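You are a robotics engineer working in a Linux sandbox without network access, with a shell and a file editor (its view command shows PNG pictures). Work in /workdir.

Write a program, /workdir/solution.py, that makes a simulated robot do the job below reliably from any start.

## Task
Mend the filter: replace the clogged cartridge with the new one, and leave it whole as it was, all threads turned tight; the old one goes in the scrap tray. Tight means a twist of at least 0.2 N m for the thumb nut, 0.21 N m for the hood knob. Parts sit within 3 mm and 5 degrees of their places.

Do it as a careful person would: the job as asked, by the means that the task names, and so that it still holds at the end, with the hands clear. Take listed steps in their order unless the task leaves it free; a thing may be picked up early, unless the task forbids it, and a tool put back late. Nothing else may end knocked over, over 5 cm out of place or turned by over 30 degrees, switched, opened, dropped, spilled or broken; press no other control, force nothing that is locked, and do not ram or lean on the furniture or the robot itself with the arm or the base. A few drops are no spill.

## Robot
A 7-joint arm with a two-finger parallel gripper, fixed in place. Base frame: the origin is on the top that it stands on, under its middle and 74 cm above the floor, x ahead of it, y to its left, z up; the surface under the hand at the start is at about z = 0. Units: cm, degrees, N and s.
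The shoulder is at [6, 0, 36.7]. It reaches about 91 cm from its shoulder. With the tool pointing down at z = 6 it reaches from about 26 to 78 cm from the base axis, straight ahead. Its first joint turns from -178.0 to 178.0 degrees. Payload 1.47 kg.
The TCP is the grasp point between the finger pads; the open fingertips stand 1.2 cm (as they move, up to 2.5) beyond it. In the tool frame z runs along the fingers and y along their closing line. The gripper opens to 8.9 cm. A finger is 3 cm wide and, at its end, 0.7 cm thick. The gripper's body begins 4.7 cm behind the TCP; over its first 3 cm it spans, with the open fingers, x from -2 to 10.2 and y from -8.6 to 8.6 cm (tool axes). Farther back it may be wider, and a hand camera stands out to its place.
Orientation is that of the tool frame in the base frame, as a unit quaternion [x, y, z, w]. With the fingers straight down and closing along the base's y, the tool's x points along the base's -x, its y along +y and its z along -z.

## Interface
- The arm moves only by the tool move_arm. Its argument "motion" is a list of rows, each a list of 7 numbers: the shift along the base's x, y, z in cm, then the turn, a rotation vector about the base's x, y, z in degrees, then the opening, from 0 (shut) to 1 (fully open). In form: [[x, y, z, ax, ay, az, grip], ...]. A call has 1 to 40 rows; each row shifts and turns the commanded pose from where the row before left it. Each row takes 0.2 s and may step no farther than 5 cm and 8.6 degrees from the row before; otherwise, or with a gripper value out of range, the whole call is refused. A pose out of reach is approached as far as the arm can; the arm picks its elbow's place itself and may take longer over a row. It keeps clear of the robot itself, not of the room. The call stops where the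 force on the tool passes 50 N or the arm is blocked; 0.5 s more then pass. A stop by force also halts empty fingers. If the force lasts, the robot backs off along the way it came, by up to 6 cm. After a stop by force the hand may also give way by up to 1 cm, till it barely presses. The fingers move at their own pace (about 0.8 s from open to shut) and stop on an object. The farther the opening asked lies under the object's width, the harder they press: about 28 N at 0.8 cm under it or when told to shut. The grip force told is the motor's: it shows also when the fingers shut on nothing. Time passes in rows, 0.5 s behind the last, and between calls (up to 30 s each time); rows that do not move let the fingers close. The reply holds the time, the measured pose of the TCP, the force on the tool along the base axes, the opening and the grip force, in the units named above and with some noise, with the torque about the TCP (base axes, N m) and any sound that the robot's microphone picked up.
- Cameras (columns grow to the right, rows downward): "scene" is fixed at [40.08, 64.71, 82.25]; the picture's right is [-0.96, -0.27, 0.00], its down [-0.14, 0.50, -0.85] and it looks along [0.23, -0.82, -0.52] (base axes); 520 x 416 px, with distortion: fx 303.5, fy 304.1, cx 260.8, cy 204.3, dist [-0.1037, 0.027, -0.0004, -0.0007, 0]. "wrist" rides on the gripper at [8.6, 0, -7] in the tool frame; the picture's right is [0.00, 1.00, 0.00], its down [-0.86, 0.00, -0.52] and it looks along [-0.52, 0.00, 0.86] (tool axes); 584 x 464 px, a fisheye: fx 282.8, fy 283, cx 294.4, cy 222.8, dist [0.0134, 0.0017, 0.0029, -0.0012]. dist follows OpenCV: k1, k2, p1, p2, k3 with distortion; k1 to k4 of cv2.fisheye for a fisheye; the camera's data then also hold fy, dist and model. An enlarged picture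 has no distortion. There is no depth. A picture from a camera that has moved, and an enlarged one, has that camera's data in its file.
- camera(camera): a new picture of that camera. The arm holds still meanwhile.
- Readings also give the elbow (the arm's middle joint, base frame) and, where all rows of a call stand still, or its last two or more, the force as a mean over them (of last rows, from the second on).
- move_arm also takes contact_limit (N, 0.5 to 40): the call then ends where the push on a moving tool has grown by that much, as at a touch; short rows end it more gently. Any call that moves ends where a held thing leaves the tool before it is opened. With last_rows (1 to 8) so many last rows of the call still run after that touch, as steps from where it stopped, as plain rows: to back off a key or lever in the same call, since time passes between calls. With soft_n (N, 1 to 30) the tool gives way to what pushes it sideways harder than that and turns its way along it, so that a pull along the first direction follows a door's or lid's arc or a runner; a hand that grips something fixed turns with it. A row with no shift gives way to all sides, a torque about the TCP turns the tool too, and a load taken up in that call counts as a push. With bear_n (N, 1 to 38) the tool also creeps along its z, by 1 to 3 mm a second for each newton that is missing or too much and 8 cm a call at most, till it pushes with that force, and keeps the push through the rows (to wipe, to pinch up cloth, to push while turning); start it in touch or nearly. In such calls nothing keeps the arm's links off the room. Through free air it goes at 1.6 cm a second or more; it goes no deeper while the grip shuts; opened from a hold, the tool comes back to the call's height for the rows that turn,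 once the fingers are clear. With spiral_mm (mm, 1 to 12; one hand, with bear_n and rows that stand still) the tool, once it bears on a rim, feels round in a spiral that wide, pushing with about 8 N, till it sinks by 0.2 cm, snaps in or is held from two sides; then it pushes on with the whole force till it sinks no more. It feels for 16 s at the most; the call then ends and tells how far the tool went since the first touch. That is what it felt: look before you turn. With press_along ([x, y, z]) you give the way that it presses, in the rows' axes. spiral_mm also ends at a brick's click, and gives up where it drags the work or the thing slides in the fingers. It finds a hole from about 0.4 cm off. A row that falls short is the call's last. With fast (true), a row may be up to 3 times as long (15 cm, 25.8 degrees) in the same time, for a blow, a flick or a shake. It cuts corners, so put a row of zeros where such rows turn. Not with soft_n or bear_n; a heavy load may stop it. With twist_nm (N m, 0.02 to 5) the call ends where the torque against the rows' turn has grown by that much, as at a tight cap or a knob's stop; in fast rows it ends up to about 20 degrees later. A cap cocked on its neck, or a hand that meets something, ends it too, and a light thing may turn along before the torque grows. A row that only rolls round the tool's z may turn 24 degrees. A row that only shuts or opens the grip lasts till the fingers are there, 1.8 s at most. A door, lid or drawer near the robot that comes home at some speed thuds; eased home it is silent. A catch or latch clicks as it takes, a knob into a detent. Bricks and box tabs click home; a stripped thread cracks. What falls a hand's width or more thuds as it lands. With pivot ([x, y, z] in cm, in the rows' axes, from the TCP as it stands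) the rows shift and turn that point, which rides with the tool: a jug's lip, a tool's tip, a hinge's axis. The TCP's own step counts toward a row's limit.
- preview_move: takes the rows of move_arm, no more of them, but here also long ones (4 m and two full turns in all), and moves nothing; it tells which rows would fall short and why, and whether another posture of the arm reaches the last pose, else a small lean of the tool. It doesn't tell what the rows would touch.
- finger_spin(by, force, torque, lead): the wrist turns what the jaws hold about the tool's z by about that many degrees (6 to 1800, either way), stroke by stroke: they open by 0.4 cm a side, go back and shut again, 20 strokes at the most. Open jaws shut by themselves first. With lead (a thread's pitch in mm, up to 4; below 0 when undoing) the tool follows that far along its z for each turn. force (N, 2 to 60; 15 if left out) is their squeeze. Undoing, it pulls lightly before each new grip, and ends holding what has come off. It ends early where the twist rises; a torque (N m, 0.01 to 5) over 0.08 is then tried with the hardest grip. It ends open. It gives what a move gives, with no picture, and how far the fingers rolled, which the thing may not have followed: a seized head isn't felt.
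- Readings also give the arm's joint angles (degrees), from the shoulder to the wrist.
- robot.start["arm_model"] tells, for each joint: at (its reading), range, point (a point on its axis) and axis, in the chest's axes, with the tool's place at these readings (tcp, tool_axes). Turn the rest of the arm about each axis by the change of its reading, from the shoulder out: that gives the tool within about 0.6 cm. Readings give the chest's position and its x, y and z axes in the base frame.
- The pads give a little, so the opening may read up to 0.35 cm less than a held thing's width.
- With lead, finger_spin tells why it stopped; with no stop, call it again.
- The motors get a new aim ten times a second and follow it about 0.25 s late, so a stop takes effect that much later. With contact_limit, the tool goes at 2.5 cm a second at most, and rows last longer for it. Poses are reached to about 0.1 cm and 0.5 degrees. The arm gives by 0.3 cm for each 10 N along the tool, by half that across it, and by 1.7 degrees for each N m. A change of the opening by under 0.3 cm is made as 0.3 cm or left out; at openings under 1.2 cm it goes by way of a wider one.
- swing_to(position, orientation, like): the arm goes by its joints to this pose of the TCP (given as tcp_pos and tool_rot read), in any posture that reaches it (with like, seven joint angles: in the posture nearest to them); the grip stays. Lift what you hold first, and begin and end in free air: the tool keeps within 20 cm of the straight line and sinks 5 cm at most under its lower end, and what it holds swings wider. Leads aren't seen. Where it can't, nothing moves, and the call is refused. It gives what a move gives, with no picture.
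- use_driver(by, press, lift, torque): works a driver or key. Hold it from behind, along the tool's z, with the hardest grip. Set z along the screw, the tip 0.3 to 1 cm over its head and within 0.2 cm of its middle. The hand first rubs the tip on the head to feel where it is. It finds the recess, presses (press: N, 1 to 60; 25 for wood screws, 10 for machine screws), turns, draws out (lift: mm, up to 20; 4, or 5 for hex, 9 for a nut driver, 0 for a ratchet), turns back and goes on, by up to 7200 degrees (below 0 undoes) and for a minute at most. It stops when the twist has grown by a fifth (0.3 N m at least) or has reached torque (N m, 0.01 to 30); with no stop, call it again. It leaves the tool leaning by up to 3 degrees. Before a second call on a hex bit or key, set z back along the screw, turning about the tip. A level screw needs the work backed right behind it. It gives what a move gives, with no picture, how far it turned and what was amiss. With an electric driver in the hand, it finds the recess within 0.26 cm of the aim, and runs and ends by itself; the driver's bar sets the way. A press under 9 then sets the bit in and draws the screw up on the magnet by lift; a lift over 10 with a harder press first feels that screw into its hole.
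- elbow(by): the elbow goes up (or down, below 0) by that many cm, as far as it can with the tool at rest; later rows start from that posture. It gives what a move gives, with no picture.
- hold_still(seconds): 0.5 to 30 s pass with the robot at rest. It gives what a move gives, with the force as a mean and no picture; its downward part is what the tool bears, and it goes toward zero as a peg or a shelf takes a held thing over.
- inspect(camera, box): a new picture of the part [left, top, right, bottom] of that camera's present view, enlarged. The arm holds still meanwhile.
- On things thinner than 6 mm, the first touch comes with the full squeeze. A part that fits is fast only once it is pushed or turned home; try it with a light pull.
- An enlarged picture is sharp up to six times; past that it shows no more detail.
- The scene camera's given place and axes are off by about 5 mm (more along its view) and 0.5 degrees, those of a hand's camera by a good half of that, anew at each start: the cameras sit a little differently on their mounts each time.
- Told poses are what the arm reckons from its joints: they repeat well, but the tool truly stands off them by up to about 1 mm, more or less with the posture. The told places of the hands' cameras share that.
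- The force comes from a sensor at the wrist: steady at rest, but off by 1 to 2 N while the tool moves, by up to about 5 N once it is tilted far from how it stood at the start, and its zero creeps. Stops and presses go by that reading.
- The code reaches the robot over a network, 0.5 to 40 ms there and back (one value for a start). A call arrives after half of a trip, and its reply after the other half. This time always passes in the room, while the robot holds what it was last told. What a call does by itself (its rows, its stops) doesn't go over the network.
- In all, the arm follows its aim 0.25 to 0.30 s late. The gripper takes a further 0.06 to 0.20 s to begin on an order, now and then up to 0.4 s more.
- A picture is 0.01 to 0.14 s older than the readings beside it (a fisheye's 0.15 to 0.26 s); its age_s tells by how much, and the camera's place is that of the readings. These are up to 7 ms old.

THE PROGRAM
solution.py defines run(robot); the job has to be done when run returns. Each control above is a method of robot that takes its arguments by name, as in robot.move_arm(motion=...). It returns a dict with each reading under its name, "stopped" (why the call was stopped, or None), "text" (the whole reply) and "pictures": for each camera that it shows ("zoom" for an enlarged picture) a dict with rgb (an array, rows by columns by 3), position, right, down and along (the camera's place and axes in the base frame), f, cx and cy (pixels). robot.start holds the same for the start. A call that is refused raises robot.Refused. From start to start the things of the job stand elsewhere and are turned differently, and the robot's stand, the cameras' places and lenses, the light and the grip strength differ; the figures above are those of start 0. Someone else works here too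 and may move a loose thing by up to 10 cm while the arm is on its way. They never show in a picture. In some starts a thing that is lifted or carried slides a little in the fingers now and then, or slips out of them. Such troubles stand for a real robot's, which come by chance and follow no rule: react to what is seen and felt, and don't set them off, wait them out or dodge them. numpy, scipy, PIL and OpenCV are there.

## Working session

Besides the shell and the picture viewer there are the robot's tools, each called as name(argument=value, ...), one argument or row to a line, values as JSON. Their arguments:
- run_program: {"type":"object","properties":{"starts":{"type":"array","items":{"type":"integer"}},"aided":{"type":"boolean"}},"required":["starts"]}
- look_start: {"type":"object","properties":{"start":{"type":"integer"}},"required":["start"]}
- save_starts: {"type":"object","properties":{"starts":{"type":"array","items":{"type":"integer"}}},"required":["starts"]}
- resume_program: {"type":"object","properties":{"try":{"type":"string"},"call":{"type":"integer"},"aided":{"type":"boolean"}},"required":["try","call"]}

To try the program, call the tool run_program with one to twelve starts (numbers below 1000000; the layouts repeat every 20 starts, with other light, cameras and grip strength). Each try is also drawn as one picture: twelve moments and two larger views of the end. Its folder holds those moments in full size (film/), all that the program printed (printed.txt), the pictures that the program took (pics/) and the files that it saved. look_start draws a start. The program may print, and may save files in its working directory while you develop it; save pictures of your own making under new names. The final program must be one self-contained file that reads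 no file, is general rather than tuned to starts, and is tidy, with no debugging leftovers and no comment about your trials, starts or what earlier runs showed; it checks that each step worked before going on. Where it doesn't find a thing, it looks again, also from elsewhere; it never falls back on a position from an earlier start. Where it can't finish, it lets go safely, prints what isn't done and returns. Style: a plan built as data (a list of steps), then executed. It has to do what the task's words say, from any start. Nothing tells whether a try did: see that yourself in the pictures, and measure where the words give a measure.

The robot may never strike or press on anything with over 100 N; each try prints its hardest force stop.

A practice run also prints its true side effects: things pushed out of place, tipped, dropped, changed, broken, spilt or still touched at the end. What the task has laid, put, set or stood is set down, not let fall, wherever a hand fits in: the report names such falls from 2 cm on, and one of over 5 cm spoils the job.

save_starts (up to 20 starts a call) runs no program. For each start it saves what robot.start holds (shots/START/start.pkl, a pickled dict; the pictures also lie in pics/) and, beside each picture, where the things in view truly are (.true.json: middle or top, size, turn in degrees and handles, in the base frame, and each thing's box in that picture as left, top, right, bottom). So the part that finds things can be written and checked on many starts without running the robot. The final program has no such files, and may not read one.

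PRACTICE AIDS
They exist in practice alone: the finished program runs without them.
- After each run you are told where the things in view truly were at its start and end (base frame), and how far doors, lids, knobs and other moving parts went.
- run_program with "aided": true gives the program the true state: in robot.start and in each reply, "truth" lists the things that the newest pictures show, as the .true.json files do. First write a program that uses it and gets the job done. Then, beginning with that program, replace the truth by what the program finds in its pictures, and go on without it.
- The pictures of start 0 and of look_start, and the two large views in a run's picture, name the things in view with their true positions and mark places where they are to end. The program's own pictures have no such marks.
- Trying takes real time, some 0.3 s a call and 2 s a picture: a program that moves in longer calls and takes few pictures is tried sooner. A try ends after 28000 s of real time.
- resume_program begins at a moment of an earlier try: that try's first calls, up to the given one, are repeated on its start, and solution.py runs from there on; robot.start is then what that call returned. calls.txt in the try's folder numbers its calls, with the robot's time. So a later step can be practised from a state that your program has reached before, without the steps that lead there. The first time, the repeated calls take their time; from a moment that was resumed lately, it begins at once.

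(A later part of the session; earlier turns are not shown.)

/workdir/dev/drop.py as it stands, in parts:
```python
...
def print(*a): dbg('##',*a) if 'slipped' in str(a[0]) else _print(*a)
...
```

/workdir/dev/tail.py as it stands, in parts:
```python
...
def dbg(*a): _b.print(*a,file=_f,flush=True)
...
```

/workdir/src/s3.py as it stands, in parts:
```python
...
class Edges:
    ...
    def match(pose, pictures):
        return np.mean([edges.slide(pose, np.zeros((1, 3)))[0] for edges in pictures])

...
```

```bash
cd /workdir; for s in 60 63; do awk '/@@ drop thumb/,/@@ FAILED thumb/' runs/035_start$s/dbg.txt | awk '/> turn_over/{p=1} p{print; n++} n>26{exit}' | grep -v preview | cut -c1-175; echo; done; awk '/@@ drop hood/,/@@ FAILED hood/' runs/035_start63/dbg.txt | grep -E "TRUTH hood k|turn_over|colour_spots|recognise|has_col" | cut -c1-130 | head -40
```

```text
  > turn_over mb nut@[27.1   8.72  1.27] lean 180/0 grasp [27.5  8.8  2.7] h8 w2.6 p-10 turn80
    . 338 t514 [27.46, 8.73, 32.1] h8 p-10.1 F [1.1, -0.5, -0.1] Tz -0.01 o 2.52 16.5 
    . 339 t516 [45.93, -11.99, 32.05] h8 p-0.1 F [0.7, -0.2, -0.2] Tz 0.0 o 2.52 16.6 
    . 340 t517 [45.89, -11.93, 30.08] h8 p0.1 F [1.0, -0.4, -0.1] Tz 0.01 o 2.52 16.0 
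    . 341 t518 [45.99, -11.9, 30.0] h8 p0.1 F [1.0, -0.3, 0.0] Tz 0.0 o 2.52 16.7 
    . 342 camera
       TRUTH thumb nut [45.9, -11.9, 27.8] yaw 82.0 tilt 170
    . 345 t522 [63.21, -26.41, 30.04] h-103 p-0.1 F [0.8, -0.5, 0.0] Tz 0.01 o 2.52 16.8 
    . 346 t525 [63.17, -26.33, 20.99] h-103 p70.0 F [0.9, -0.2, -0.3] Tz -0.14 o 2.52 16.5 
    . 347 t526 [63.18, -26.44, 20.97] h-102 p69.9 F [0.9, -0.3, -0.3] Tz -0.13 o 2.52 16.2 
    . 348 t535 [63.19, -26.46, 5.44] h-103 p69.8 F [0.9, -0.3, 0.0] Tz -0.14 o 2.52 17.0 contact_limit=3 
    . 349 t537 [63.15, -26.5, 2.65] h-103 p70.1 F [0.9, -0.1, -0.1] Tz -0.12 o 2.52 16.6 contact_limit=3 
    > let_settle thumb nut grasp [27.5  8.8  2.7] h8 w2.6 p-10 turn80
      . 350 t538 [63.16, -26.5, 2.66] h-103 p70.0 F [0.8, -0.4, 0.5] Tz -0.13 o 4.76 0.0 
      . 351 t540 [63.12, -26.47, 21.09] h-102 p69.8 F [0.8, -0.4, 0.0] Tz -0.14 o 4.76 0.1 
      . 352 t542 [63.14, -26.47, 21.21] h-103 p0.3 F [0.8, -0.5, 0.4] Tz 0.0 o 4.76 0.1 
  > locate thumb nut
    > seen_standing thumb nut [ 62.85 -27.87   0.7 ]
      > close_view thumb nut [ 62.85 -27.87   0.7 ] 86.08
        > hover [ 62.85 -27.87   8.4 ] 86.08 4.60
          . 353 t544 [63.15, -26.49, 32.48] h-103 p-0.1 F [0.9, -0.7, -0.3] Tz 0.01 o 4.76 0.2 
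          . 354 t549 [62.93, -27.95, 32.53] h86 p0.0 F [0.7, -0.5, 0.1] Tz 0.01 o 4.76 0.1 
          . 355 t550 [62.93, -27.94, 32.57] h86 p0.0 F [0.8, -0.5, 0.2] Tz 0.01 o 4.76 0.0 
          . 356 t551 [62.87, -27.8, 32.39] h86 p0.0 F [0.8, -0.6, 0.5] Tz 0.02 o 4.76 0.1 
          . 357 t552 [62.88, -27.81, 32.39] h86 p0.0 F [0.8, -0.6, 0.3] Tz 0.01 o 4.76 0.1 

  > turn_over mb nut@[ 47.48 -11.14   1.3 ] lean 179/-69 grasp [ 47.4 -10.8   2.8] h97 w2.6 p-9 turn79
    . 348 t542 [47.32, -10.74, 30.18] h97 p-9.3 F [0.4, -0.3, 0.1] Tz 0.01 o 2.6 18.8 
    . 349 t543 [40.86, -17.13, 30.23] h67 p0.1 F [0.1, -0.3, -0.2] Tz 0.01 o 2.6 18.1 
    . 350 t544 [40.89, -17.12, 30.21] h67 p0.1 F [0.2, -0.5, -0.2] Tz 0.0 o 2.6 18.9 
    . 351 t546 [40.98, -17.2, 30.1] h67 p0.1 F [0.1, -0.7, -0.3] Tz 0.01 o 2.6 18.3 
    . 352 camera
       TRUTH new cartridge [46.9, -7.5, 2.8] yaw -86.0 tilt 0
       TRUTH thumb nut [41.1, -17.1, 27.9] yaw 158.0 tilt 171
    . 354 t550 [59.4, -10.51, 30.12] h-70 p-0.1 F [-0.1, -0.7, 0.1] Tz 0.01 o 2.6 18.9 
    . 355 t553 [59.36, -10.56, 21.09] h-70 p70.2 F [2.2, 0.6, 2.3] Tz -0.3 o 2.6 18.5 
    . 356 t554 [59.25, -10.44, 21.08] h-70 p70.2 F [2.1, 0.2, 2.0] Tz -0.27 o 2.6 19.1 
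    . 357 t563 [59.3, -10.46, 5.5] h-70 p70.1 F [2.0, 0.4, 1.9] Tz -0.26 o 2.6 18.6 contact_limit=3 
    . 358 t565 [59.28, -10.43, 2.71] h-70 p70.1 F [1.8, 0.3, 1.8] Tz -0.23 o 2.6 18.3 contact_limit=3 
    > let_settle thumb nut grasp [ 47.4 -10.8   2.8] h97 w2.6 p-9 turn79
      . 359 t566 [59.29, -10.43, 2.72] h-70 p70.2 F [2.0, 0.3, 2.5] Tz -0.26 o 4.72 0.0 
      . 360 t568 [59.24, -10.45, 21.24] h-70 p69.9 F [1.8, 0.1, 2.1] Tz -0.24 o 4.72 0.0 
      . 361 t570 [59.26, -10.4, 21.27] h-70 p0.1 F [0.1, -0.5, 0.3] Tz 0.01 o 4.72 0.1 
  > locate thumb nut
    > seen_standing thumb nut [ 59.77 -11.76   0.7 ]
      > close_view thumb nut [ 59.77 -11.76   0.7 ] -61.13
        > hover [ 59.77 -11.76   8.4 ] -61.13 4.60
          . 362 t571 [59.78, -11.73, 21.25] h-61 p-0.1 F [0.2, -0.4, 0.3] Tz 0.01 o 4.72 0.0 
          . 363 t577 [59.72, -11.68, 8.76] h-61 p0.1 F [0.1, -0.4, 0.4] Tz 0.02 o 4.72 0.0 contact_limit=6 
          . 364 t578 [59.71, -11.69, 8.77] h-61 p0.0 F [0.2, -0.3, 0.5] Tz 0.01 o 4.72 0.0 
          . 365 t579 [59.86, -11.77, 8.47] h-61 p0.0 F [0.2, -0.4, 0.6] Tz 0.01 o 4.72 0.0 
          . 366 t580 [59.85, -11.77, 8.47] h-61 p0.0 F [0.2, -0.3, 0.4] Tz 0.01 o 4.72 0.0 

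      = has_colour True
       TRUTH hood knob [50.1, -12.5, 1.6] yaw 7.0 tilt 90
    = colour_spots ([ 49.94 -12.5    0.95], [ 54.44 -38.     1.95], [ 22.94 -22.     1.95])
      = recognise (d knob@[ 50.23 -13.51   1.61] lean 90/98, 0.64)
      = has_colour True
      = recognise (d knob@[ 50.21 -13.55   1.58] lean 89/96, 0.59)
      = has_colour True
  > turn_over d knob@[ 50.21 -13.55   1.58] lean 89/96 grasp [ 50.1 -12.5   2.8] h-14 w2.6 p0 turn0
       TRUTH hood knob [40.6, -17.0, 28.7] yaw -14.0 tilt 90
           TRUTH hood knob [47.2, -14.2, 1.6] yaw 33.0 tilt 90
      = recognise (d knob@[ 54.95 -19.66   3.91] lean 54/77, 0.06)
      = colour_spots ([ 47.35 -14.24   0.95], [ 54.35 -38.24   1.95], [ 40.85 -23.74   0.95])
        = recognise (d knob@[ 46.75 -13.53   1.65] lean 90/-57, 0.45)
        = has_colour True
        = recognise (d knob@[ 46.71 -13.56   1.61] lean 90/-57, 0.50)
        = has_colour True
        = recognise (d knob@[ 46.71 -13.57   1.61] lean 90/-57, 0.51)
        = has_colour True
        = recognise (d knob@[ 54.36 -37.13   2.06] lean 90/-67, 0.17)
        = recognise (d knob@[ 39.91 -23.73   2.41] lean 90/0, 0.25)
      = colour_spots ([ 40.46 -26.65   0.95], [ 45.46 -10.15   2.95], [ 40.96 -49.15   2.95])
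        = recognise (d knob@[ 39.8  -24.83   1.96] lean 89/-1, 0.10)
        = recognise (d knob@[46.66 -8.21 -0.19] lean 0/0, -0.00)
        = recognise (d knob@[ 43.49 -48.09   1.12] lean 70/85, 0.23)
      = colour_spots ([22.18 -9.2   0.95], [25.68 -9.2   0.95], [ 16.68 -13.7    2.95])
        = recognise (d knob@[20.93 -8.94  2.52] lean 68/-89, 0.32)
        = recognise (d knob@[26.36 -9.39  6.99] lean 110/90, 0.46)
        = has_colour False
        = has_colour False
        = recognise (d knob@[ 16.93 -14.69   3.11] lean 90/0, 0.36)
      = colour_spots ([ 40.91 -35.87   2.95], [ 76.91 -37.37   1.95], [ 37.41 -47.37   0.95])
        = recognise (d knob@[ 39.87 -34.34   1.64] lean 91/7, 0.24)
        = recognise (d knob@[ 78.62 -39.42   1.42] lean 94/90, 0.21)
        = recognise (d knob@[ 35.18 -46.56   0.81] lean 70/90, 0.21)
      = colour_spots ([ 41.01 -29.42   1.95], [ 41.01 -32.92   0.95], [ 41.01 -38.42   0.95])
        = recognise (d knob@[ 42.34 -27.89   2.11] lean 68/179, 0.40)
        = has_colour True
        = recognise (d knob@[ 39.66 -31.36   1.48] lean 91/-1, 0.13)
        = recognise (d knob@[ 43.33 -32.4    6.53] lean 27/-177, 0.12)
        = recognise (d knob@[ 39.76 -37.44   1.94] lean 90/-8, 0.18)
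```

```bash
cd /workdir; cat > dev/rs.py <<'EOF'
import sys,re,glob,numpy as np
N={'d knob':'hood knob','mb nut':'thumb nut','p disc':'clamp disc','r hood':'filter hood','tridge':'new cartridge'}
S={}
for d in sorted(sum([glob.glob(f'/workdir/runs/{a}_start*') for a in sys.argv[1:]],[])):
    L=[l.strip() for l in open(d+'/dbg.txt')]; T={}
    for i,l in enumerate(L):
        m=re.match(r'TRUTH (.*?) \[(.*?)\].*tilt (\S+)',l)
        if m: T[m[1]]=(np.array(eval(m[2])),float(m[3]))
        m=re.match(r'= recognise \((.{6})@\[(.*?)\] lean (\d+)/(\S+), (\S+)\)',l)
        if m and N[m[1]] in T:
            foot=np.array(m[2].split(),float); a,b=np.radians([float(m[3]),float(m[4])]); h={'d knob':1.9,'r hood':9.1,'tridge':5.5}.get(m[1],1.4)
            mid=foot+h/2*np.array([np.sin(a)*np.cos(b),np.sin(a)*np.sin(b),np.cos(a)])
            t,tilt=T[N[m[1]]]; err=np.linalg.norm(mid-t); col=any(x=='= has_colour True' for x in L[i+1:i+3])
            kind='true' if err<0.7 else 'near' if err<3.5 else 'false'
            S.setdefault((m[1],kind,col if float(m[5])>0.36 else None),[]).append((float(m[5]),d[-11:-8]+d[-2:],int(tilt)))
for k in sorted(S,key=str):
    v=sorted(S[k])
    if k[1]=='true': print(k,len(v),'lowest',[(x[0],x[2]) for x in v[:10]])
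    elif k[2]: print(k,len(v),'highest',[x[:2] for x in v[-6:]])
EOF
python3 dev/rs.py 034 035; awk '/@@ drop thumb/,/@@ FAILED thumb/' runs/035_start60/dbg.txt | awk '/> let_settle/{p=1} p' | grep -E "colour_spots|recognise|has_col|fit_sh" | cut -c1-130 | head -14;  awk '/@@ drop hood/,/@@ FAILED hood/' runs/035_start61/dbg.txt | grep -E "colour_spots" | cut -c1-130
```

```text
('d knob', 'false', True) 34 highest [(0.46, '03561'), (0.48, '03532'), (0.48, '03561'), (0.5, '03532'), (0.52, '03532'), (0.57, '03561')]
('d knob', 'true', True) 63 lowest [(0.37, 38), (0.44, 38), (0.45, 90), (0.46, 38), (0.5, 90), (0.51, 90), (0.53, 90), (0.54, 90), (0.55, 90), (0.55, 90)]
('mb nut', 'false', True) 1 highest [(0.68, '03458')]
('mb nut', 'near', True) 1 highest [(0.45, '03560')]
('mb nut', 'true', None) 4 lowest [(0.15, 90), (0.17, 180), (0.3, 90), (0.34, 90)]
('mb nut', 'true', True) 68 lowest [(0.46, 90), (0.56, 90), (0.6, 90), (0.61, 90), (0.61, 90), (0.61, 90), (0.62, 180), (0.64, 90), (0.64, 180), (0.64, 90)]
('p disc', 'false', True) 6 highest [(0.39, '03424'), (0.4, '03424'), (0.49, '03424'), (0.54, '03424'), (0.54, '03424'), (0.55, '03424')]
('p disc', 'true', True) 46 lowest [(0.64, 160), (0.77, 0), (0.77, 0), (0.78, 0), (0.78, 160), (0.78, 160), (0.78, 0), (0.79, 0), (0.8, 0), (0.8, 0)]
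('r hood', 'false', True) 5 highest [(0.56, '03454'), (0.64, '03454'), (0.69, '03427'), (0.73, '03454'), (0.77, '03427')]
('r hood', 'near', True) 2 highest [(0.45, '03458'), (0.73, '03427')]
('r hood', 'true', False) 8 lowest [(0.56, 90), (0.7, 90), (0.72, 90), (0.72, 90), (0.77, 90), (0.78, 90), (0.78, 90), (0.81, 90)]
('r hood', 'true', True) 37 lowest [(0.52, 90), (0.54, 90), (0.55, 90), (0.61, 90), (0.62, 90), (0.62, 90), (0.62, 90), (0.63, 90), (0.63, 90), (0.64, 90)]
('tridge', 'false', True) 5 highest [(0.38, '03424'), (0.42, '03537'), (0.43, '03424'), (0.48, '03424'), (0.53, '03537')]
('tridge', 'true', True) 89 lowest [(0.54, 0), (0.54, 0), (0.55, 0), (0.55, 90), (0.63, 90), (0.64, 90), (0.65, 90), (0.66, 90), (0.66, 90), (0.67, 90)]
      = fit_shifted (mb nut@[ 62.49 -28.63   0.  ] lean 0/0, 0.38, 88)
      = fit_shifted (mb nut@[ 62.46 -28.61   1.4 ] lean 180/0, 0.41, 131)
      = recognise (mb nut@[ 62.73 -27.36   1.87] lean 87/-102, 0.46)
      = has_colour True
      = recognise (mb nut@[ 62.72 -27.3    1.99] lean 88/-102, 0.45)
      = has_colour True
      = recognise (mb nut@[ 62.65 -28.12   1.3 ] lean 180/0, 0.31)
      = colour_spots ([ 62.85 -28.37   0.7 ])
        = recognise (mb nut@[ 62.75 -27.51   1.22] lean 87/-101, 0.34)
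      = colour_spots ([ 62.93 -28.47   0.7 ], [ 60.93 -26.47   2.7 ])
        = recognise (mb nut@[ 62.78 -27.46   1.39] lean 87/-102, 0.30)
        = recognise (mb nut@[ 62.69 -27.77   0.97] lean 43/-86, 0.15)
      = colour_spots ()
      = colour_spots ([ 67.79 -34.52   2.7 ])
    = colour_spots ([ 56.13 -23.37   0.95], [ 55.63 -19.87   0.95], [ 55.63 -16.37   0.95])
    = colour_spots ([ 55.57 -13.51   2.95], [ 56.07 -26.01   0.95], [ 56.07 -29.51   2.95])
    = colour_spots ([38.55 -0.16  0.95], [41.55  0.84  1.95], [47.55 -7.16  0.95])
    = colour_spots ([ 56.58 -33.86   0.95], [ 69.58 -29.36   0.95], [ 69.58 -39.86   0.95])
    = colour_spots ([ 54.91 -41.49   0.95], [54.41  8.01  2.95], [ 84.91 -26.49   1.95])
    = colour_spots ([52.22  9.47  2.95], [ 57.72 -31.53   1.95], [ 58.22 -28.03   0.95])
```

```bash
cd /workdir; wc -l src/*.py; cat dev/mk.sh; cat src/s0.py src/s1.py
```

```text
   73 src/s0.py
  170 src/s1.py
  117 src/s2.py
  317 src/s3.py
   57 src/s4.py
  185 src/s5.py
  230 src/s6.py
  647 src/s7.py
 1796 total
#!/bin/bash
cd /workdir; cat src/s*.py "$@" > solution.py; python3 -m pyflakes solution.py 2>/dev/null | head; python3 -c "import ast;ast.parse(open('solution.py').read())"
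"""Replaces the clogged cartridge of an oil mist filter.

Lengths are in cm and angles in degrees. Places are in the base frame, with z counted from the bench.
A heading is the compass angle of the tool's x, the side that carries the hand camera.
"""
from dataclasses import dataclass
from itertools import product

import cv2
import numpy as np
from scipy import ndimage
from scipy.optimize import least_squares
from scipy.spatial.transform import Rotation


@dataclass(frozen=True)
class Part:
    """A round part. Heights are counted from its foot."""
    name: str
    tone: tuple         # lightness, warmth and greenness against the bench
    height: float
    drums: tuple        # radius, from, to
    rings: tuple        # radius, height: further circles on the top or bottom face
    width: float        # where the fingers hold it
    hold: float         # height of the TCP while they do
    seat: float         # height of its foot in the whole filter
    pitch: float = 0.0  # of its thread
    tight: float = 0.0  # N m

    @property
    def radius(self):
        return max(drum[0] for drum in self.drums)

    @property
    def size(self):
        return max(self.radius, self.height / 2)


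KNOB = Part("hood knob", (-0.65, 0.17, 0.0), 1.9, ((0.9, 0, 0.6), (1.58, 0.6, 1.6)),
            ((1.33, 1.9), (0.4, 0)), 3.2, 2.9, 12.1, 0.1, 0.21)
HOOD = Part("filter hood", (-0.25, -0.68, -0.02), 9.1, ((2.9, 0, 9.0),),
            ((0.37, 9.1), (2.9, 8.62), (2.7, 0)), 5.8, 8.5, 3.0)
NUT = Part("thumb nut", (-0.15, 1.15, 0.29), 1.4, ((0.87, 0, 0.4), (1.28, 0.4, 1.4)),
           ((0.44, 1.4), (0.5, 0)), 2.6, 2.8, 9.9, 0.125, 0.2)
DISC = Part("clamp disc", (0.5, 0.15, 0.0), 1.4, ((2.0, 0, 0.3), (1.2, 0.3, 1.4)),
            ((0.445, 1.4), (0.52, 0)), 2.4, 2.95, 8.5)
OLD = Part("clogged cartridge", (-0.5, 0.9, 0.03), 5.5, ((2.0, 0, 5.5),),
           ((0.84, 5.5), (0.84, 0)), 4.0, 6.0, 3.0)
NEW = Part("new cartridge", (0.6, 0.23, 0.0), 5.5, OLD.drums, OLD.rings, 4.0, 6.0, 3.0)

TRAY_TONE = (-0.75, 1.35, -0.46)
TRAY_FLOOR, TRAY_RIM = 0.4, 3.0
ROD_TOP = 12.9
HOOD_TOP = HOOD.seat + HOOD.height
VENT_RING = 2.31
FULL_OPENING = 8.9
CARRY = ROD_TOP + 1.2     # height of a carried part's foot
TRAVEL, SURVEY = 21.0, 32.0  # heights of the TCP
HOVER = 7.0               # from a part's top up to the TCP, for a close look
REACH = (26.5, 77.0)      # from the base's axis, with the fingers down
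BASE = np.zeros(3)
UP = np.array([0.0, 0.0, 1.0])
LEVEL = np.eye(3)[:2]


class Trouble(Exception):
    """A step that cannot be finished."""


class Slipped(Exception):
    """The held part has left the fingers."""


# ---------------------------------------------------------------- geometry

def unit(v):
    return v / np.maximum(np.linalg.norm(v, axis=-1, keepdims=True), 1e-9)


def towards(degrees):
    """The level unit vector of a compass angle."""
    a = np.radians(degrees)
    return np.stack([np.cos(a), np.sin(a), np.zeros_like(a)], axis=-1)


def bearing(v):
    return float(np.degrees(np.arctan2(v[1], v[0])))


def wrap(degrees, period=360):
    return (degrees + period / 2) % period - period / 2


def at_height(point, z):
    return np.array([point[0], point[1], z], float)


def apart(a, b):
    """The level distance between points."""
    return np.linalg.norm(np.asarray(a)[..., :2] - np.asarray(b)[..., :2], axis=-1)


def within_reach(point):
    """The nearest place at a point's height that the hand reaches with the fingers down."""
    return at_height(towards(bearing(point)) * np.clip(apart(point, BASE), *REACH), point[2])


def lean(axis):
    return float(np.degrees(np.arccos(np.clip(axis[2], -1, 1))))


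def square_to(axis):
    """Where the level x and y point once the upright is tipped over to an axis."""
    hinge = towards(bearing(axis) + 90)
    return Rotation.from_rotvec(hinge * lean(axis), degrees=True).apply(LEVEL)


def crossing(eyes, points):
    """The point nearest to the lines of sight from eyes through points, and by how much they miss it."""
    blind = [np.eye(3) - np.outer(ray, ray) for ray in unit(np.subtract(points, eyes))]
    point = np.linalg.solve(sum(blind), sum(each @ eye for each, eye in zip(blind, eyes)))
    return point, sum(np.linalg.norm(each @ (point - eye)) for each, eye in zip(blind, eyes))


def level_grid(middle, reach, step):
    ticks = np.arange(-reach, reach + step / 2, step)
    return middle + np.stack(np.meshgrid(ticks, ticks, [0.0], indexing="ij"), axis=-1)[:, :, 0]


def tool_turn(heading, pitch=0.0):
    """The tool's orientation: fingers down at pitch 0, the camera's side raised by a pitch above 0."""
    return Rotation.from_euler("ZYX", [heading, -pitch, 180], degrees=True)


def finger_reach(opening):
    """How far the fingertips stand beyond the TCP."""
    return float(np.interp(opening, [0, 1.8, 3.0, 4.5, 6.3, 8.9], [2.5, 2.53, 2.49, 2.37, 2.05, 1.24]))


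# ---------------------------------------------------------------- pictures

class View:
    """A picture with its camera model and, for the hand camera, the hand's state."""

    def __init__(self, picture, level=0.0, hand=None, mount=None):
        self.picture, self.level, self.rgb = picture, level, picture["rgb"]
        self.focal = np.array([picture["f"], picture.get("fy", picture["f"])])
        self.centre = np.array([picture["cx"], picture["cy"]])
        self.dist = np.array(picture.get("dist", np.zeros(5)), float)
        self.fisheye = picture.get("model") == "fisheye"
        self.tcp, self.tool, self.opening = hand or (None, None, None)
        self.set_mount(mount)

    def set_mount(self, mount):
        """Corrects the camera's told pose by a shift and a turn in the tool's axes."""
        self.pos = np.array(self.picture["position"], float) - self.level * UP
        self.axes = np.array([self.picture[k] for k in ("right", "down", "along")], float)
        if mount is not None:
            self.pos = self.pos + self.tool.apply(mount[:3])
            self.axes = Rotation.from_rotvec(self.tool.apply(mount[3:])).apply(self.axes)

    def project(self, points):
        local = (np.asarray(points, float) - self.pos) @ self.axes.T
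        xy, depth, k = local[..., :2], local[..., 2:], self.dist
        if self.fisheye:
            off = np.maximum(np.linalg.norm(xy, axis=-1, keepdims=True), 1e-9)
            angle = np.minimum(np.arctan2(off, depth), 1.6)
            xy = xy / off * angle * np.polyval([k[3], k[2], k[1], k[0], 1], angle ** 2)
        else:
            xy = xy / np.maximum(depth, 1e-3)
            if k.any():
                r2 = np.minimum((xy ** 2).sum(axis=-1, keepdims=True), 1.5)
                xy = xy * np.polyval([k[4], k[1], k[0], 1], r2)
        return xy * self.focal + self.centre

    def rays(self, pixels):
        xy = (np.asarray(pixels, float) - self.centre) / self.focal
        k = self.dist
        bend = [k[3], k[2], k[1], k[0], 1] if self.fisheye else [k[4], k[1], k[0], 1]
        seen = np.maximum(np.linalg.norm(xy, axis=-1, keepdims=True), 1e-9)
        true = seen
        for _ in range(8):
            true = seen / np.polyval(bend, true ** 2)
        angle = true if self.fisheye else np.arctan(true)
        return np.concatenate([xy / seen * np.sin(angle), np.cos(angle)], axis=-1) @ self.axes

    def on_plane(self, pixels, point, normal=UP):
        rays = self.rays(pixels)
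        slope = rays @ normal
        slope = np.where(np.abs(slope) < 1e-6, 1e-6, slope)
        return self.pos + rays * (np.dot(point - self.pos, normal) / slope)[..., None]

    def scale(self, point):
        """Pixels to the centimetre at a point."""
        return self.focal[0] / np.linalg.norm(point - self.pos)

    def inside(self, pixels, margin=1):
        h, w = self.rgb.shape[:2]
        u, v = pixels[..., 0], pixels[..., 1]
        within = (u >= margin) & (u <= w - 1 - margin) & (v >= margin) & (v <= h - 1 - margin)
        if self.fisheye:
            within &= np.linalg.norm(pixels - self.centre, axis=-1) < 0.49 * w
        return within

    def hidden(self, points):
        """Which points the fingers or the gripper's body hide from the hand camera."""
        hidden = np.zeros(points.shape[:-1], bool)
        if self.tool is None:
            return hidden
        to_tool = self.tool.as_matrix()
        eye = (self.pos - self.tcp) @ to_tool
        span = (points - self.pos) @ to_tool
        span = np.where(np.abs(span) < 1e-9, 1e-9, span)
        half, tip = self.opening / 2, finger_reach(self.opening)
        blocks = [([-2.5, -7.5, -12], [2.6, 7.5, -4.3])]
        for side in (-1, 1):
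            for wide, outer, end in ((1.6, 1.3, tip + 0.1), (1.6, 2.6, tip - 2.6), (1.8, 4.5, tip - 4.8)):
                y0, y1 = sorted((side * (half + 0.1), side * (half + outer)))
                blocks.append(([-wide, y0, -6], [wide, y1, end]))
        for low, high in blocks:
            a, b = (np.array(low) - eye) / span, (np.array(high) - eye) / span
            enter, leave = np.minimum(a, b).max(axis=-1), np.maximum(a, b).min(axis=-1)
            hidden |= (enter < leave) & (enter < 1) & (leave > 0)
        return hidden

    def shows(self, points):
        return self.inside(self.project(points), 3) & ~self.hidden(points)

    def read(self, image, points):
        """An image's values where points of the room appear in it."""
        return sample(image, self.project(points))


def sample(image, pixels):
    """An image's values at any array of pixel positions."""
    flat = np.asarray(pixels, np.float32).reshape(-1, 2)
    rows = -(-len(flat) // 1024)
    padded = np.zeros((rows * 1024, 2), np.float32)
    padded[:len(flat)] = np.clip(flat, -1e4, 1e4)
    out = cv2.remap(image, padded.reshape(rows, 1024, 2), None, cv2.INTER_LINEAR, borderMode=cv2.BORDER_REPLICATE)
    return out.reshape(rows * 1024, -1)[:len(flat)].reshape(np.shape(pixels)[:-1] + image.shape[2:])
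```

```bash
cd /workdir; cat src/s2.py src/s3.py
```

```text
# ---------------------------------------------------------------- colours

def tones(view, blur=0.8):
    """Lightness, warmth and greenness of each pixel, as logarithms."""
    smooth = cv2.GaussianBlur(view.rgb.astype(np.float32), (0, 0), blur)
    r, g, b = np.moveaxis(np.log(smooth + 8), -1, 0)
    return np.dstack([(r + g + b) / 3, r - b, g - (r + b) / 2])


def bench_points(view, middle):
    """Points round a place that a view shows; most of them are bare bench."""
    points = level_grid(at_height(middle, 0), 16, 1).reshape(-1, 3)
    return points[view.shows(points)]


def bench_tones(view, middle, blur=0.8):
    """The tones of a picture against those of the bench, which takes out light and colour cast."""
    image, points = tones(view, blur), bench_points(view, middle)
    if len(points) < 50:
        return image - np.median(image.reshape(-1, 3), axis=0)
    return image - np.median(view.read(image, points), axis=0)


def likeness(image, tone):
    """From 0 to 1, how well each pixel has the tone."""
    tone = np.array(tone, np.float32)
    coloured = abs(tone[1]) > 0.5
    spread = np.array([0.9, 0.4, 0.16] if coloured else [0.4, 0.17, 0.09], np.float32)
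    return np.exp(-0.5 * (((image - tone) / spread) ** 2).sum(axis=-1) ** 2)


def bare_bench(view, middle):
    """The mask of the bare bench: the smooth area of its colour that spreads round a place."""
    image = bench_tones(view, middle, 1.2)
    slope = np.hypot(*(cv2.Sobel(image[..., 0], cv2.CV_32F, *d, ksize=1) for d in ((1, 0), (0, 1)))) / 2
    plain = (slope < 0.03) & (np.abs(image) < [1.0, 0.25, 0.08]).all(axis=-1) & (image[..., 0] < 0.55)
    plain = ndimage.binary_opening(plain, iterations=3)
    labels, count = ndimage.label(plain)
    u, v = np.round(view.project(bench_points(view, middle))).astype(int).T
    hits = np.bincount(labels[v, u], minlength=count + 1)
    hits[0] = 0
    return (hits > max(0.06 * len(u), 20))[labels]


def hood_guesses(views):
    """Places where the pictures show a blue patch of the hood's size, the likeliest first."""
    bluish = []
    for view in views:
        image = tones(view)
        bluish.append(np.clip((np.median(image[..., 1]) - image[..., 1] - 0.45) / 0.4, 0, 1).astype(np.float32))
    places = level_grid(np.array([10.0, 0, 0]), 70, 1)
    workable = (np.abs(apart(places, BASE) - 52) < 26) & (places[..., 0] > -20)
    places = places[workable][:, None]
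    ring = towards(np.arange(0, 360, 45.0))
    body = places + np.concatenate([2.2 * ring + HOOD_TOP * UP, 1.5 * ring + (HOOD_TOP - 2) * UP])
    votes, voters = 0, 0
    for view, blue in zip(views, bluish):
        seen = view.shows(body)
        votes = votes + (view.read(blue, body) * seen).mean(axis=1)
        voters = voters + seen.mean(axis=1)
    score, guesses = votes / (voters + 0.5), []
    while score.max() > 0.1 and len(guesses) < 3:
        guesses.append(at_height(places[score.argmax(), 0], HOOD_TOP))
        score = score * (apart(places[:, 0], guesses[-1]) > 7)
    return guesses


def colour_spots(views, part, middle, plausible):
    """Where several views agree on a patch of the part's colour and size, the likeliest first.

    plausible(points) rates from 0 to 1 where the part's middle can be at all."""
    step, size = 0.5, part.size
    levels = np.arange(min(part.radius, part.height / 2), 15, 1.0)
    places = level_grid(at_height(middle, 0), 32, step) + levels[:, None, None, None] * UP

    def between(values, inner, outer):
        distance = apart(level_grid(np.zeros(3), np.ceil(outer), step), np.zeros(3))
        kernel = ((distance >= inner) & (distance <= outer)).astype(np.float32)
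        return np.array([cv2.filter2D(layer, -1, kernel / kernel.sum()) for layer in values])

    scores = []
    for view in views:
        image, pixels = bench_tones(view, middle), view.project(places)
        seen = view.shows(places).astype(np.float32)
        match = sample(likeness(image, part.tone), pixels) * seen
        ground = sample(np.maximum(bare_bench(view, middle), likeness(image, TRAY_TONE)), pixels) * seen
        alone = between(ground, size + 1, size + 4) / (between(seen, size + 1, size + 4) + 0.05)
        scores.append((between(match, 0, part.radius) - between(match, size + 1, size + 2.5)) * (0.4 + 0.6 * alone))
    ranked = np.sort(np.clip(scores, 0, 1), axis=0)[::-1]
    score = np.tensordot([0.3, 0.5, 0.2][:len(views)], ranked[:3], 1) * plausible(places)
    spots = []
    while score.max() > 0.05 and len(spots) < 3:
        spots.append(places[np.unravel_index(score.argmax(), score.shape)])
        score = score * (apart(places, spots[-1]) > size + 1.5)
    return spots


def tray_outline(views, middle):
    """The tray's middle, half sizes and compass angle, or None."""
    places = level_grid(at_height(middle, TRAY_RIM / 2), 40, 0.25)
    red, seen = 0, 0
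    for view in views:
        shown = view.shows(places)
        red = red + shown * view.read(likeness(bench_tones(view, middle), TRAY_TONE), places)
        seen = seen + shown
    mask = ndimage.binary_fill_holes(ndimage.binary_closing(red > 0.35 * np.maximum(seen, 1), iterations=2))
    labels, count = ndimage.label(ndimage.binary_opening(mask, iterations=2))
    if count == 0:
        return None
    largest = labels == 1 + np.bincount(labels.ravel())[1:].argmax()
    (x, y), size, angle = cv2.minAreaRect(places[largest][:, :2].astype(np.float32))
    whole = (seen[ndimage.binary_dilation(largest, iterations=3)] > 0).mean() > 0.98
    if not whole or min(size) < 8 or max(size) > 17:
        return None
    return np.array([x, y, 0.0]), np.array(size) / 2, angle


# ---------------------------------------------------------------- shapes

@dataclass(frozen=True)
class Pose:
    """Where a part is: its middle, and its axis from foot to top."""
    part: Part
    middle: np.ndarray
    axis: np.ndarray

    @classmethod
    def standing(cls, part, foot):
        return cls(part, foot + UP * part.height / 2, UP)

    @property
    def foot(self):
        return self.middle - self.axis * self.part.height / 2

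    @property
    def top(self):
        return self.middle + self.axis * self.part.height / 2

    @property
    def waist(self):
        """The middle of the widest drum."""
        _, low, high = max(self.part.drums)
        return self.foot + self.axis * (low + high) / 2

    @property
    def upright(self):
        return lean(self.axis) < 6

    @property
    def flipped(self):
        return Pose(self.part, self.middle, -self.axis)

    @property
    def sag(self):
        """How far the lowest point lies under the middle."""
        return self.extent(-UP)

    def extent(self, direction):
        """How far the part reaches from its middle in a direction."""
        along, across = self.axis @ direction, np.linalg.norm(np.cross(self.axis, direction))
        ends = [(radius, z) for radius, *both in self.part.drums for z in both] + list(self.part.rings)
        return max(radius * across + (z - self.part.height / 2) * along for radius, z in ends)

    def moved(self, shift, turn=(0, 0, 0), pivot=None):
        rotation = Rotation.from_rotvec(turn)
        pivot = self.middle if pivot is None else pivot
        return Pose(self.part, pivot + shift + rotation.apply(self.middle - pivot), rotation.apply(self.axis))


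def outline(pose, view, spacing=0.2):
    """Points of a part's visible edges, with the edges' normals in the picture."""
    part, to_eye = pose.part, view.pos - pose.foot
    rise = to_eye @ pose.axis
    level = to_eye - rise * pose.axis
    away = max(np.linalg.norm(level), 1e-6)
    points, tangents = [], []

    def circle(radius, z, limit):
        angles = np.linspace(-limit, limit, int(2 * limit * radius / min(spacing, radius / 3.5)) + 1, endpoint=False)
        c, s = np.cos(angles), np.sin(angles)
        points.append(np.stack([radius * c, radius * s, z + 0 * c], axis=1))
        tangents.append(np.stack([-s, c, 0 * c], axis=1))

    for radius, low, high in part.drums:
        limit = np.arccos(min(1.0, radius / away))
        circle(radius, low, np.pi if rise < low else limit)
        circle(radius, high, np.pi if rise > high else limit)
        z = np.arange(low + spacing, high - spacing / 2, 1.5 * spacing)
        for angle in (-limit, limit) if limit > 0.3 else ():
            points.append(np.stack([radius * np.cos(angle) + 0 * z, radius * np.sin(angle) + 0 * z, z], axis=1))
            tangents.append(np.tile(UP, (len(z), 1)))
    for radius, z in part.rings:
        circle(radius, z, np.pi)
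    points, tangents = np.concatenate(points), np.concatenate(tangents)
    sight = points[:, None] + unit([away, 0, rise] - points)[:, None] * np.arange(0.05, 4, 0.1)[:, None]
    off, z = np.hypot(sight[..., 0], sight[..., 1]), sight[..., 2]
    covered = sum((off < radius - 0.03) & (z > low + 0.01) & (z < high - 0.01) for radius, low, high in part.drums)
    frame = np.array([level / away, np.cross(pose.axis, level / away), pose.axis])
    points, tangents = pose.foot + points @ frame, tangents @ frame
    seen = ~covered.any(axis=1) & view.shows(points)
    along = unit(view.project(points + 0.02 * tangents) - view.project(points))
    return points[seen], along[seen, ::-1] * [1, -1]


class Edges:
    """The colour gradients of a picture, at a blur given in pixels."""

    def __init__(self, view, blur=1.5):
        self.view = view
        tone = cv2.GaussianBlur(np.log(view.rgb.astype(np.float32) + 20), (0, 0), blur)
        gx, gy = (cv2.Sobel(tone, cv2.CV_32F, *d, ksize=1) * blur / 2 for d in ((1, 0), (0, 1)))
        self.tensor = np.dstack([(gx * gx).mean(axis=2), (gx * gy).mean(axis=2), (gy * gy).mean(axis=2)])

    def across(self, pixels, normal):
        """How much stronger the gradient is along a normal than at right angles to it."""
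        xx, xy, yy = np.moveaxis(sample(self.tensor, pixels), -1, 0)
        nx, ny = normal[..., 0], normal[..., 1]
        along = np.maximum(xx * nx * nx + 2 * xy * nx * ny + yy * ny * ny, 0)
        return np.sqrt(along) - 1.5 * np.sqrt(np.maximum(xx + yy - along, 0))

    def slide(self, pose, shifts):
        """How well the outline matches at the best of the given shifts of a pose, and the pose there."""
        points, normals = outline(pose, self.view, 0.3)
        if len(points) < 15:
            return -1.0, pose
        pixels = self.view.project(shifts[:, None] + points)
        score = (np.tanh(self.across(pixels, normals) / 0.03) * self.view.inside(pixels)).mean(axis=1)
        return float(score.max()), pose.moved(shifts[score.argmax()])

    def nearest(self, pose, width):
        """The outline's points and normals, the edge pixel found near each, and how sure that is."""
        points, normals = outline(pose, self.view)
        if len(points) < 15:
            return np.zeros((0, 3)), np.zeros((0, 2)), np.zeros((0, 2)), np.zeros(0)
        pixels = self.view.project(points)
        steps = np.linspace(-1, 1, 31) * max(width * self.view.scale(pose.middle), 3.0)
        strength = self.across(pixels[:, None] + steps[:, None] * normals[:, None], normals[:, None])
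        peak = np.zeros(strength.shape, bool)
        peak[:, 1:-1] = (strength[:, 1:-1] >= strength[:, :-2]) & (strength[:, 1:-1] >= strength[:, 2:])
        rated = np.sqrt(np.maximum(strength, 0)) * peak * np.exp(-(steps / steps[-1]) ** 2)
        pick = rated.argmax(axis=1)
        sure = np.clip(strength[np.arange(len(pick)), pick] / 0.02, 0, 1) * (rated.max(axis=1) > 0)
        return points, normals, pixels + steps[pick, None] * normals, sure


def snap(pose, edges, shifts, turns=()):
    """Moves a pose along and about the given directions till its outline lies on the pictures' edges.

    Returns the pose, the share of the outline that found an edge, and the number of its points."""
    freedom = np.array([[*d, 0, 0, 0] for d in shifts] + [[0, 0, 0, *d] for d in turns], float)
    for width in (0.22, 0.14, 0.08, 0.05):
        found = [(each.view, *each.nearest(pose, width)) for each in edges]
        sure = np.concatenate([match[-1] for match in found])
        if len(sure) < 20:
            return pose, 0.0, 0

        def misses(amounts):
            shift, turn = np.split(amounts @ freedom, 2)
            turn = Rotation.from_rotvec(turn).as_matrix().T
            return np.concatenate([
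                ((view.project(pose.middle + shift + (points - pose.middle) @ turn) - goal) * normals).sum(axis=1)
                / view.scale(pose.middle) for view, points, normals, goal, _ in found])

        best = least_squares(lambda amounts: np.r_[misses(amounts) * sure, 0.03 * amounts], np.zeros(len(freedom)),
                             loss="cauchy", f_scale=width / 3, max_nfev=12).x
        share = float(np.mean((np.abs(misses(best)) < 0.045) * np.minimum(2 * sure, 1)))
        pose = pose.moved(*np.split(best @ freedom, 2))
    return pose, share, len(sure)


def fit_shifted(pose, view, directions, reach, turns=()):
    """Finds a part that may be shifted in one or two directions from a pose. Returns as snap does."""
    ticks = np.arange(-reach, reach + 0.01, 0.1)
    shifts = np.stack(np.meshgrid(*[ticks] * len(directions)), axis=-1).reshape(-1, len(directions)) @ directions
    pose = Edges(view, max(1.5, 0.06 * view.scale(pose.middle))).slide(pose, shifts)[1]
    return snap(pose, [Edges(view)], directions, turns)


def recognise(part, guess, views, ground):
    """The likeliest pose of a part that lies any way up near a guessed middle, and how well it matches."""
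    coarse = [Edges(view, (0.05 + 0.02 * part.size) * view.scale(guess)) for view in views]
    fine = [Edges(view) for view in views]

    def best_of(poses, reach, step, count):
        shifts, rated = level_grid(np.zeros(3), reach, step).reshape(-1, 3), []
        for pose in poses:
            scores, seen = zip(*[edges.slide(pose, shifts @ edges.view.axes) for edges in coarse])
            middle, miss = crossing([view.pos for view in views], [each.middle for each in seen])
            rated.append((sum(scores) - 0.3 * miss, Pose(part, middle, pose.axis)))
        return [pose for _, pose in sorted(rated, key=lambda pair: -pair[0])[:count]]

    def match(pose, pictures):
        return np.mean([edges.slide(pose, np.zeros((1, 3)))[0] for edges in pictures])

    def length(pose):
        return sum(len(outline(pose, view, 0.3)[0]) for view in views)

    def rating(pose):
        """A pose counts for more the more edges it explains, and for less if it does not rest on the ground."""
        afloat = pose.middle[2] - pose.sag - ground
        unlikely = 1.5 * max(-0.2 - afloat, 0) + np.clip(afloat - 0.1, 0, 0.15) + 0.03 * (abs(pose.axis[2]) < 0.999)
        return (match(pose, fine) + 0.7 * match(pose, coarse) - 0.5) * length(pose) / usual - unlikely

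    fits = []
    for tilt, sides, count in ((0, 1, 1), (30, 18, 2), (60, 24, 2), (90, 48, 3), (120, 24, 2), (150, 18, 2), (180, 1, 1)):
        axes = np.cos(np.radians(tilt)) * UP + np.sin(np.radians(tilt)) * towards(np.arange(sides) * 360 / sides)
        for pose in best_of([Pose(part, guess, axis) for axis in axes], 1.3 + 0.45 * part.size,
                            0.08 + 0.03 * part.size, count):
            turns = level_grid(np.zeros(3), 0.18 * (tilt % 90 > 0), 0.09).reshape(-1, 3)[:, :2] @ square_to(pose.axis)
            fits += best_of([pose.moved(0, turn) for turn in turns], 0.5, 0.1, 1)
    fits = [snap(pose, fine, np.eye(3))[0] for pose in fits]
    fits += [snap(pose, fine, np.eye(3), square_to(pose.axis))[0] for pose in fits]
    waist = max(fits, key=lambda pose: match(pose, fine)).waist
    for axis in (UP, -UP):
        flat = Pose(part, waist, axis)
        fits.append(snap(flat.moved(waist - flat.waist), fine, np.eye(3))[0])
    usual = 1 + np.median([length(pose) for pose in fits])
    pose = max(fits, key=rating)
    return pose, match(pose, fine)


def vents(view, top, normal=UP, reach=2.0):
    """The ring of twelve vents on the hood's top, near a guessed middle.

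    Returns the ring's middle in that plane, the vents' pixels and angles, and the ring's turn; or None."""
    scale = view.scale(top)
    blue = cv2.GaussianBlur(view.rgb[..., 2].astype(np.float32), (0, 0), max(1.0, 0.03 * scale))
    size = 2 * int(0.33 * scale) + 1
    ground = cv2.morphologyEx(blue, cv2.MORPH_CLOSE, np.ones((size, size), np.uint8))
    dark = 1 - blue / np.maximum(ground, 1)
    labels, _ = ndimage.label(dark > 0.22)
    facing = abs(np.dot(unit(top - view.pos), normal))
    pixels = []
    for i, box in enumerate(ndimage.find_objects(labels), 1):
        blob = labels[box] == i
        area = blob.sum() / scale ** 2 / facing
        if 0.04 < area < 0.25 and max(blob.shape) < 0.62 * scale and blob.mean() > 0.55:
            row, col = ndimage.center_of_mass((np.minimum(dark[box], 0.4) - 0.2) * blob)
            pixels.append([box[1].start + col, box[0].start + row])
    if len(pixels) < 5:
        return None
    pixels = np.array(pixels)
    plane = square_to(normal)
    middles = level_grid(np.zeros(3), reach, 0.07).reshape(-1, 3)[:, :2]
    offsets = (view.on_plane(pixels, top, normal) - top) @ plane.T - middles[:, None]
    angles = np.arctan2(offsets[..., 1], offsets[..., 0])
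    votes = np.exp(-((np.linalg.norm(offsets, axis=-1) - VENT_RING) / 0.2) ** 2)
    pattern = (votes * np.exp(12j * angles)).sum(axis=1)
    best = np.argmax(np.abs(pattern))
    turn, angles = np.degrees(np.angle(pattern[best])) / 12, np.degrees(angles[best])
    misfit = wrap(angles - turn, 30)
    keep = (votes[best] > 0.2) & (np.abs(misfit) < 7)
    if keep.sum() < 5:
        return None
    return top + middles[best] @ plane, pixels[keep], (angles - misfit)[keep], turn


def fit_vents(pose, view, shifts, turns=(), reach=1.0):
    """Moves the hood's top along and about the given directions till its vents match; or None.

    Returns the pose and the turn of the vents' ring."""
    ring = vents(view, pose.top, pose.axis, reach)
    if ring is None or len(ring[1]) < 6:
        return None
    _, pixels, angles, turn = ring
    freedom = np.array([[*d, 0, 0, 0] for d in shifts] + [[0, 0, 0, *d] for d in turns], float)

    def misses(amounts):
        new = pose.moved(*np.split(amounts[1:] @ freedom, 2), pose.top)
        dots = VENT_RING * towards(angles + amounts[0])[:, :2] @ square_to(new.axis)
        return (view.project(new.top + dots) - pixels).ravel() / view.scale(pose.top)

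    best = least_squares(misses, np.zeros(1 + len(freedom)), loss="soft_l1", f_scale=0.02)
    if np.median(np.abs(best.fun)) > 0.04:
        return None
    return pose.moved(*np.split(best.x[1:] @ freedom, 2), pose.top), turn + best.x[0]


def calibrate(sightings, guess):
    """The hand camera's mount, the filter's axis and the vents' turn, from views of the vents; or None."""
    first = sightings[0][1][3]

    def misses(x):
        out = []
        for view, (_, pixels, angles, _) in sightings:
            view.set_mount(x[:6])
            dots = at_height(x[6:8], HOOD_TOP) + VENT_RING * towards(first + x[8] + np.round((angles - first) / 30) * 30)
            out.append((view.project(dots) - pixels).ravel() / view.scale(guess))
        return np.concatenate(out + [x[:3] * 0.02, x[3:6]])

    best = least_squares(misses, np.r_[np.zeros(6), guess[:2], 0], x_scale=[0.1] * 3 + [0.005] * 3 + [0.1, 0.1, 1],
                         loss="soft_l1", f_scale=0.01)
    if np.median(np.abs(best.fun)) > 0.03 or np.linalg.norm(best.x[:3]) > 1.5:
        return None
    return best.x[:6], at_height(best.x[6:8], 0), first + best.x[8]


def label_band(views, foot):
    """How white the seated hood's side is at each whole degree round it, and how well that was seen."""
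    around = towards(np.arange(360.0))
    band = foot + HOOD.radius * around[:, None] + np.linspace(2.6, 4.6, 9)[:, None] * UP
    white, weight = 0, 0
    for view in views:
        seen = np.clip(around @ unit((view.pos - foot) * [1, 1, 0]) - 0.4, 0, 1) * view.shows(band).all(axis=1)
        warmth = view.read(tones(view), band)[..., 1]
        blue = np.median(view.read(tones(view), foot + HOOD.height * UP + 1.9 * around)[:, 1])
        white, weight = white + seen * (warmth > blue + 0.45).mean(axis=1), weight + seen
    return white / np.maximum(weight, 1e-6), weight


def label_turn(before, after, turn):
    """Of the twelve turns that the vents allow, the one by which the label has gone round."""
    def mismatch(candidate):
        white, weight = (np.roll(values, -int(round(candidate))) for values in after)
        both = np.minimum(weight, before[1])
        return (both * (white - before[0]) ** 2).sum() / max(both.sum(), 1e-6) + 1e-5 * abs(candidate)
    return min((wrap(turn + 30 * k) for k in range(12)), key=mismatch)


def has_colour(view, pose, bench):
    """Whether a part's own colour shows where it is thought to be."""
    part = pose.part
    ring = towards(np.arange(0, 360, 20.0))[:, :2] @ square_to(pose.axis)
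    points = np.concatenate([pose.foot + pose.axis * z + share * radius * ring for radius, low, high in part.drums
                             for z in np.linspace(low, high, 10)[1:-1] for share in (0.5, 0.8)])
    points = points[view.shows(points)]
    if len(points) < 8:
        return False
    light, warmth, green = (view.read(tones(view), points) - bench - part.tone).T
    if abs(part.tone[1]) > 0.5:
        return np.mean((abs(warmth) < 0.5) & (abs(green) < 0.2)) > 0.3
    return np.mean((abs(warmth) < 0.25) & (abs(green) < 0.2) & (light * part.tone[0] > -0.36)) > 0.45
```

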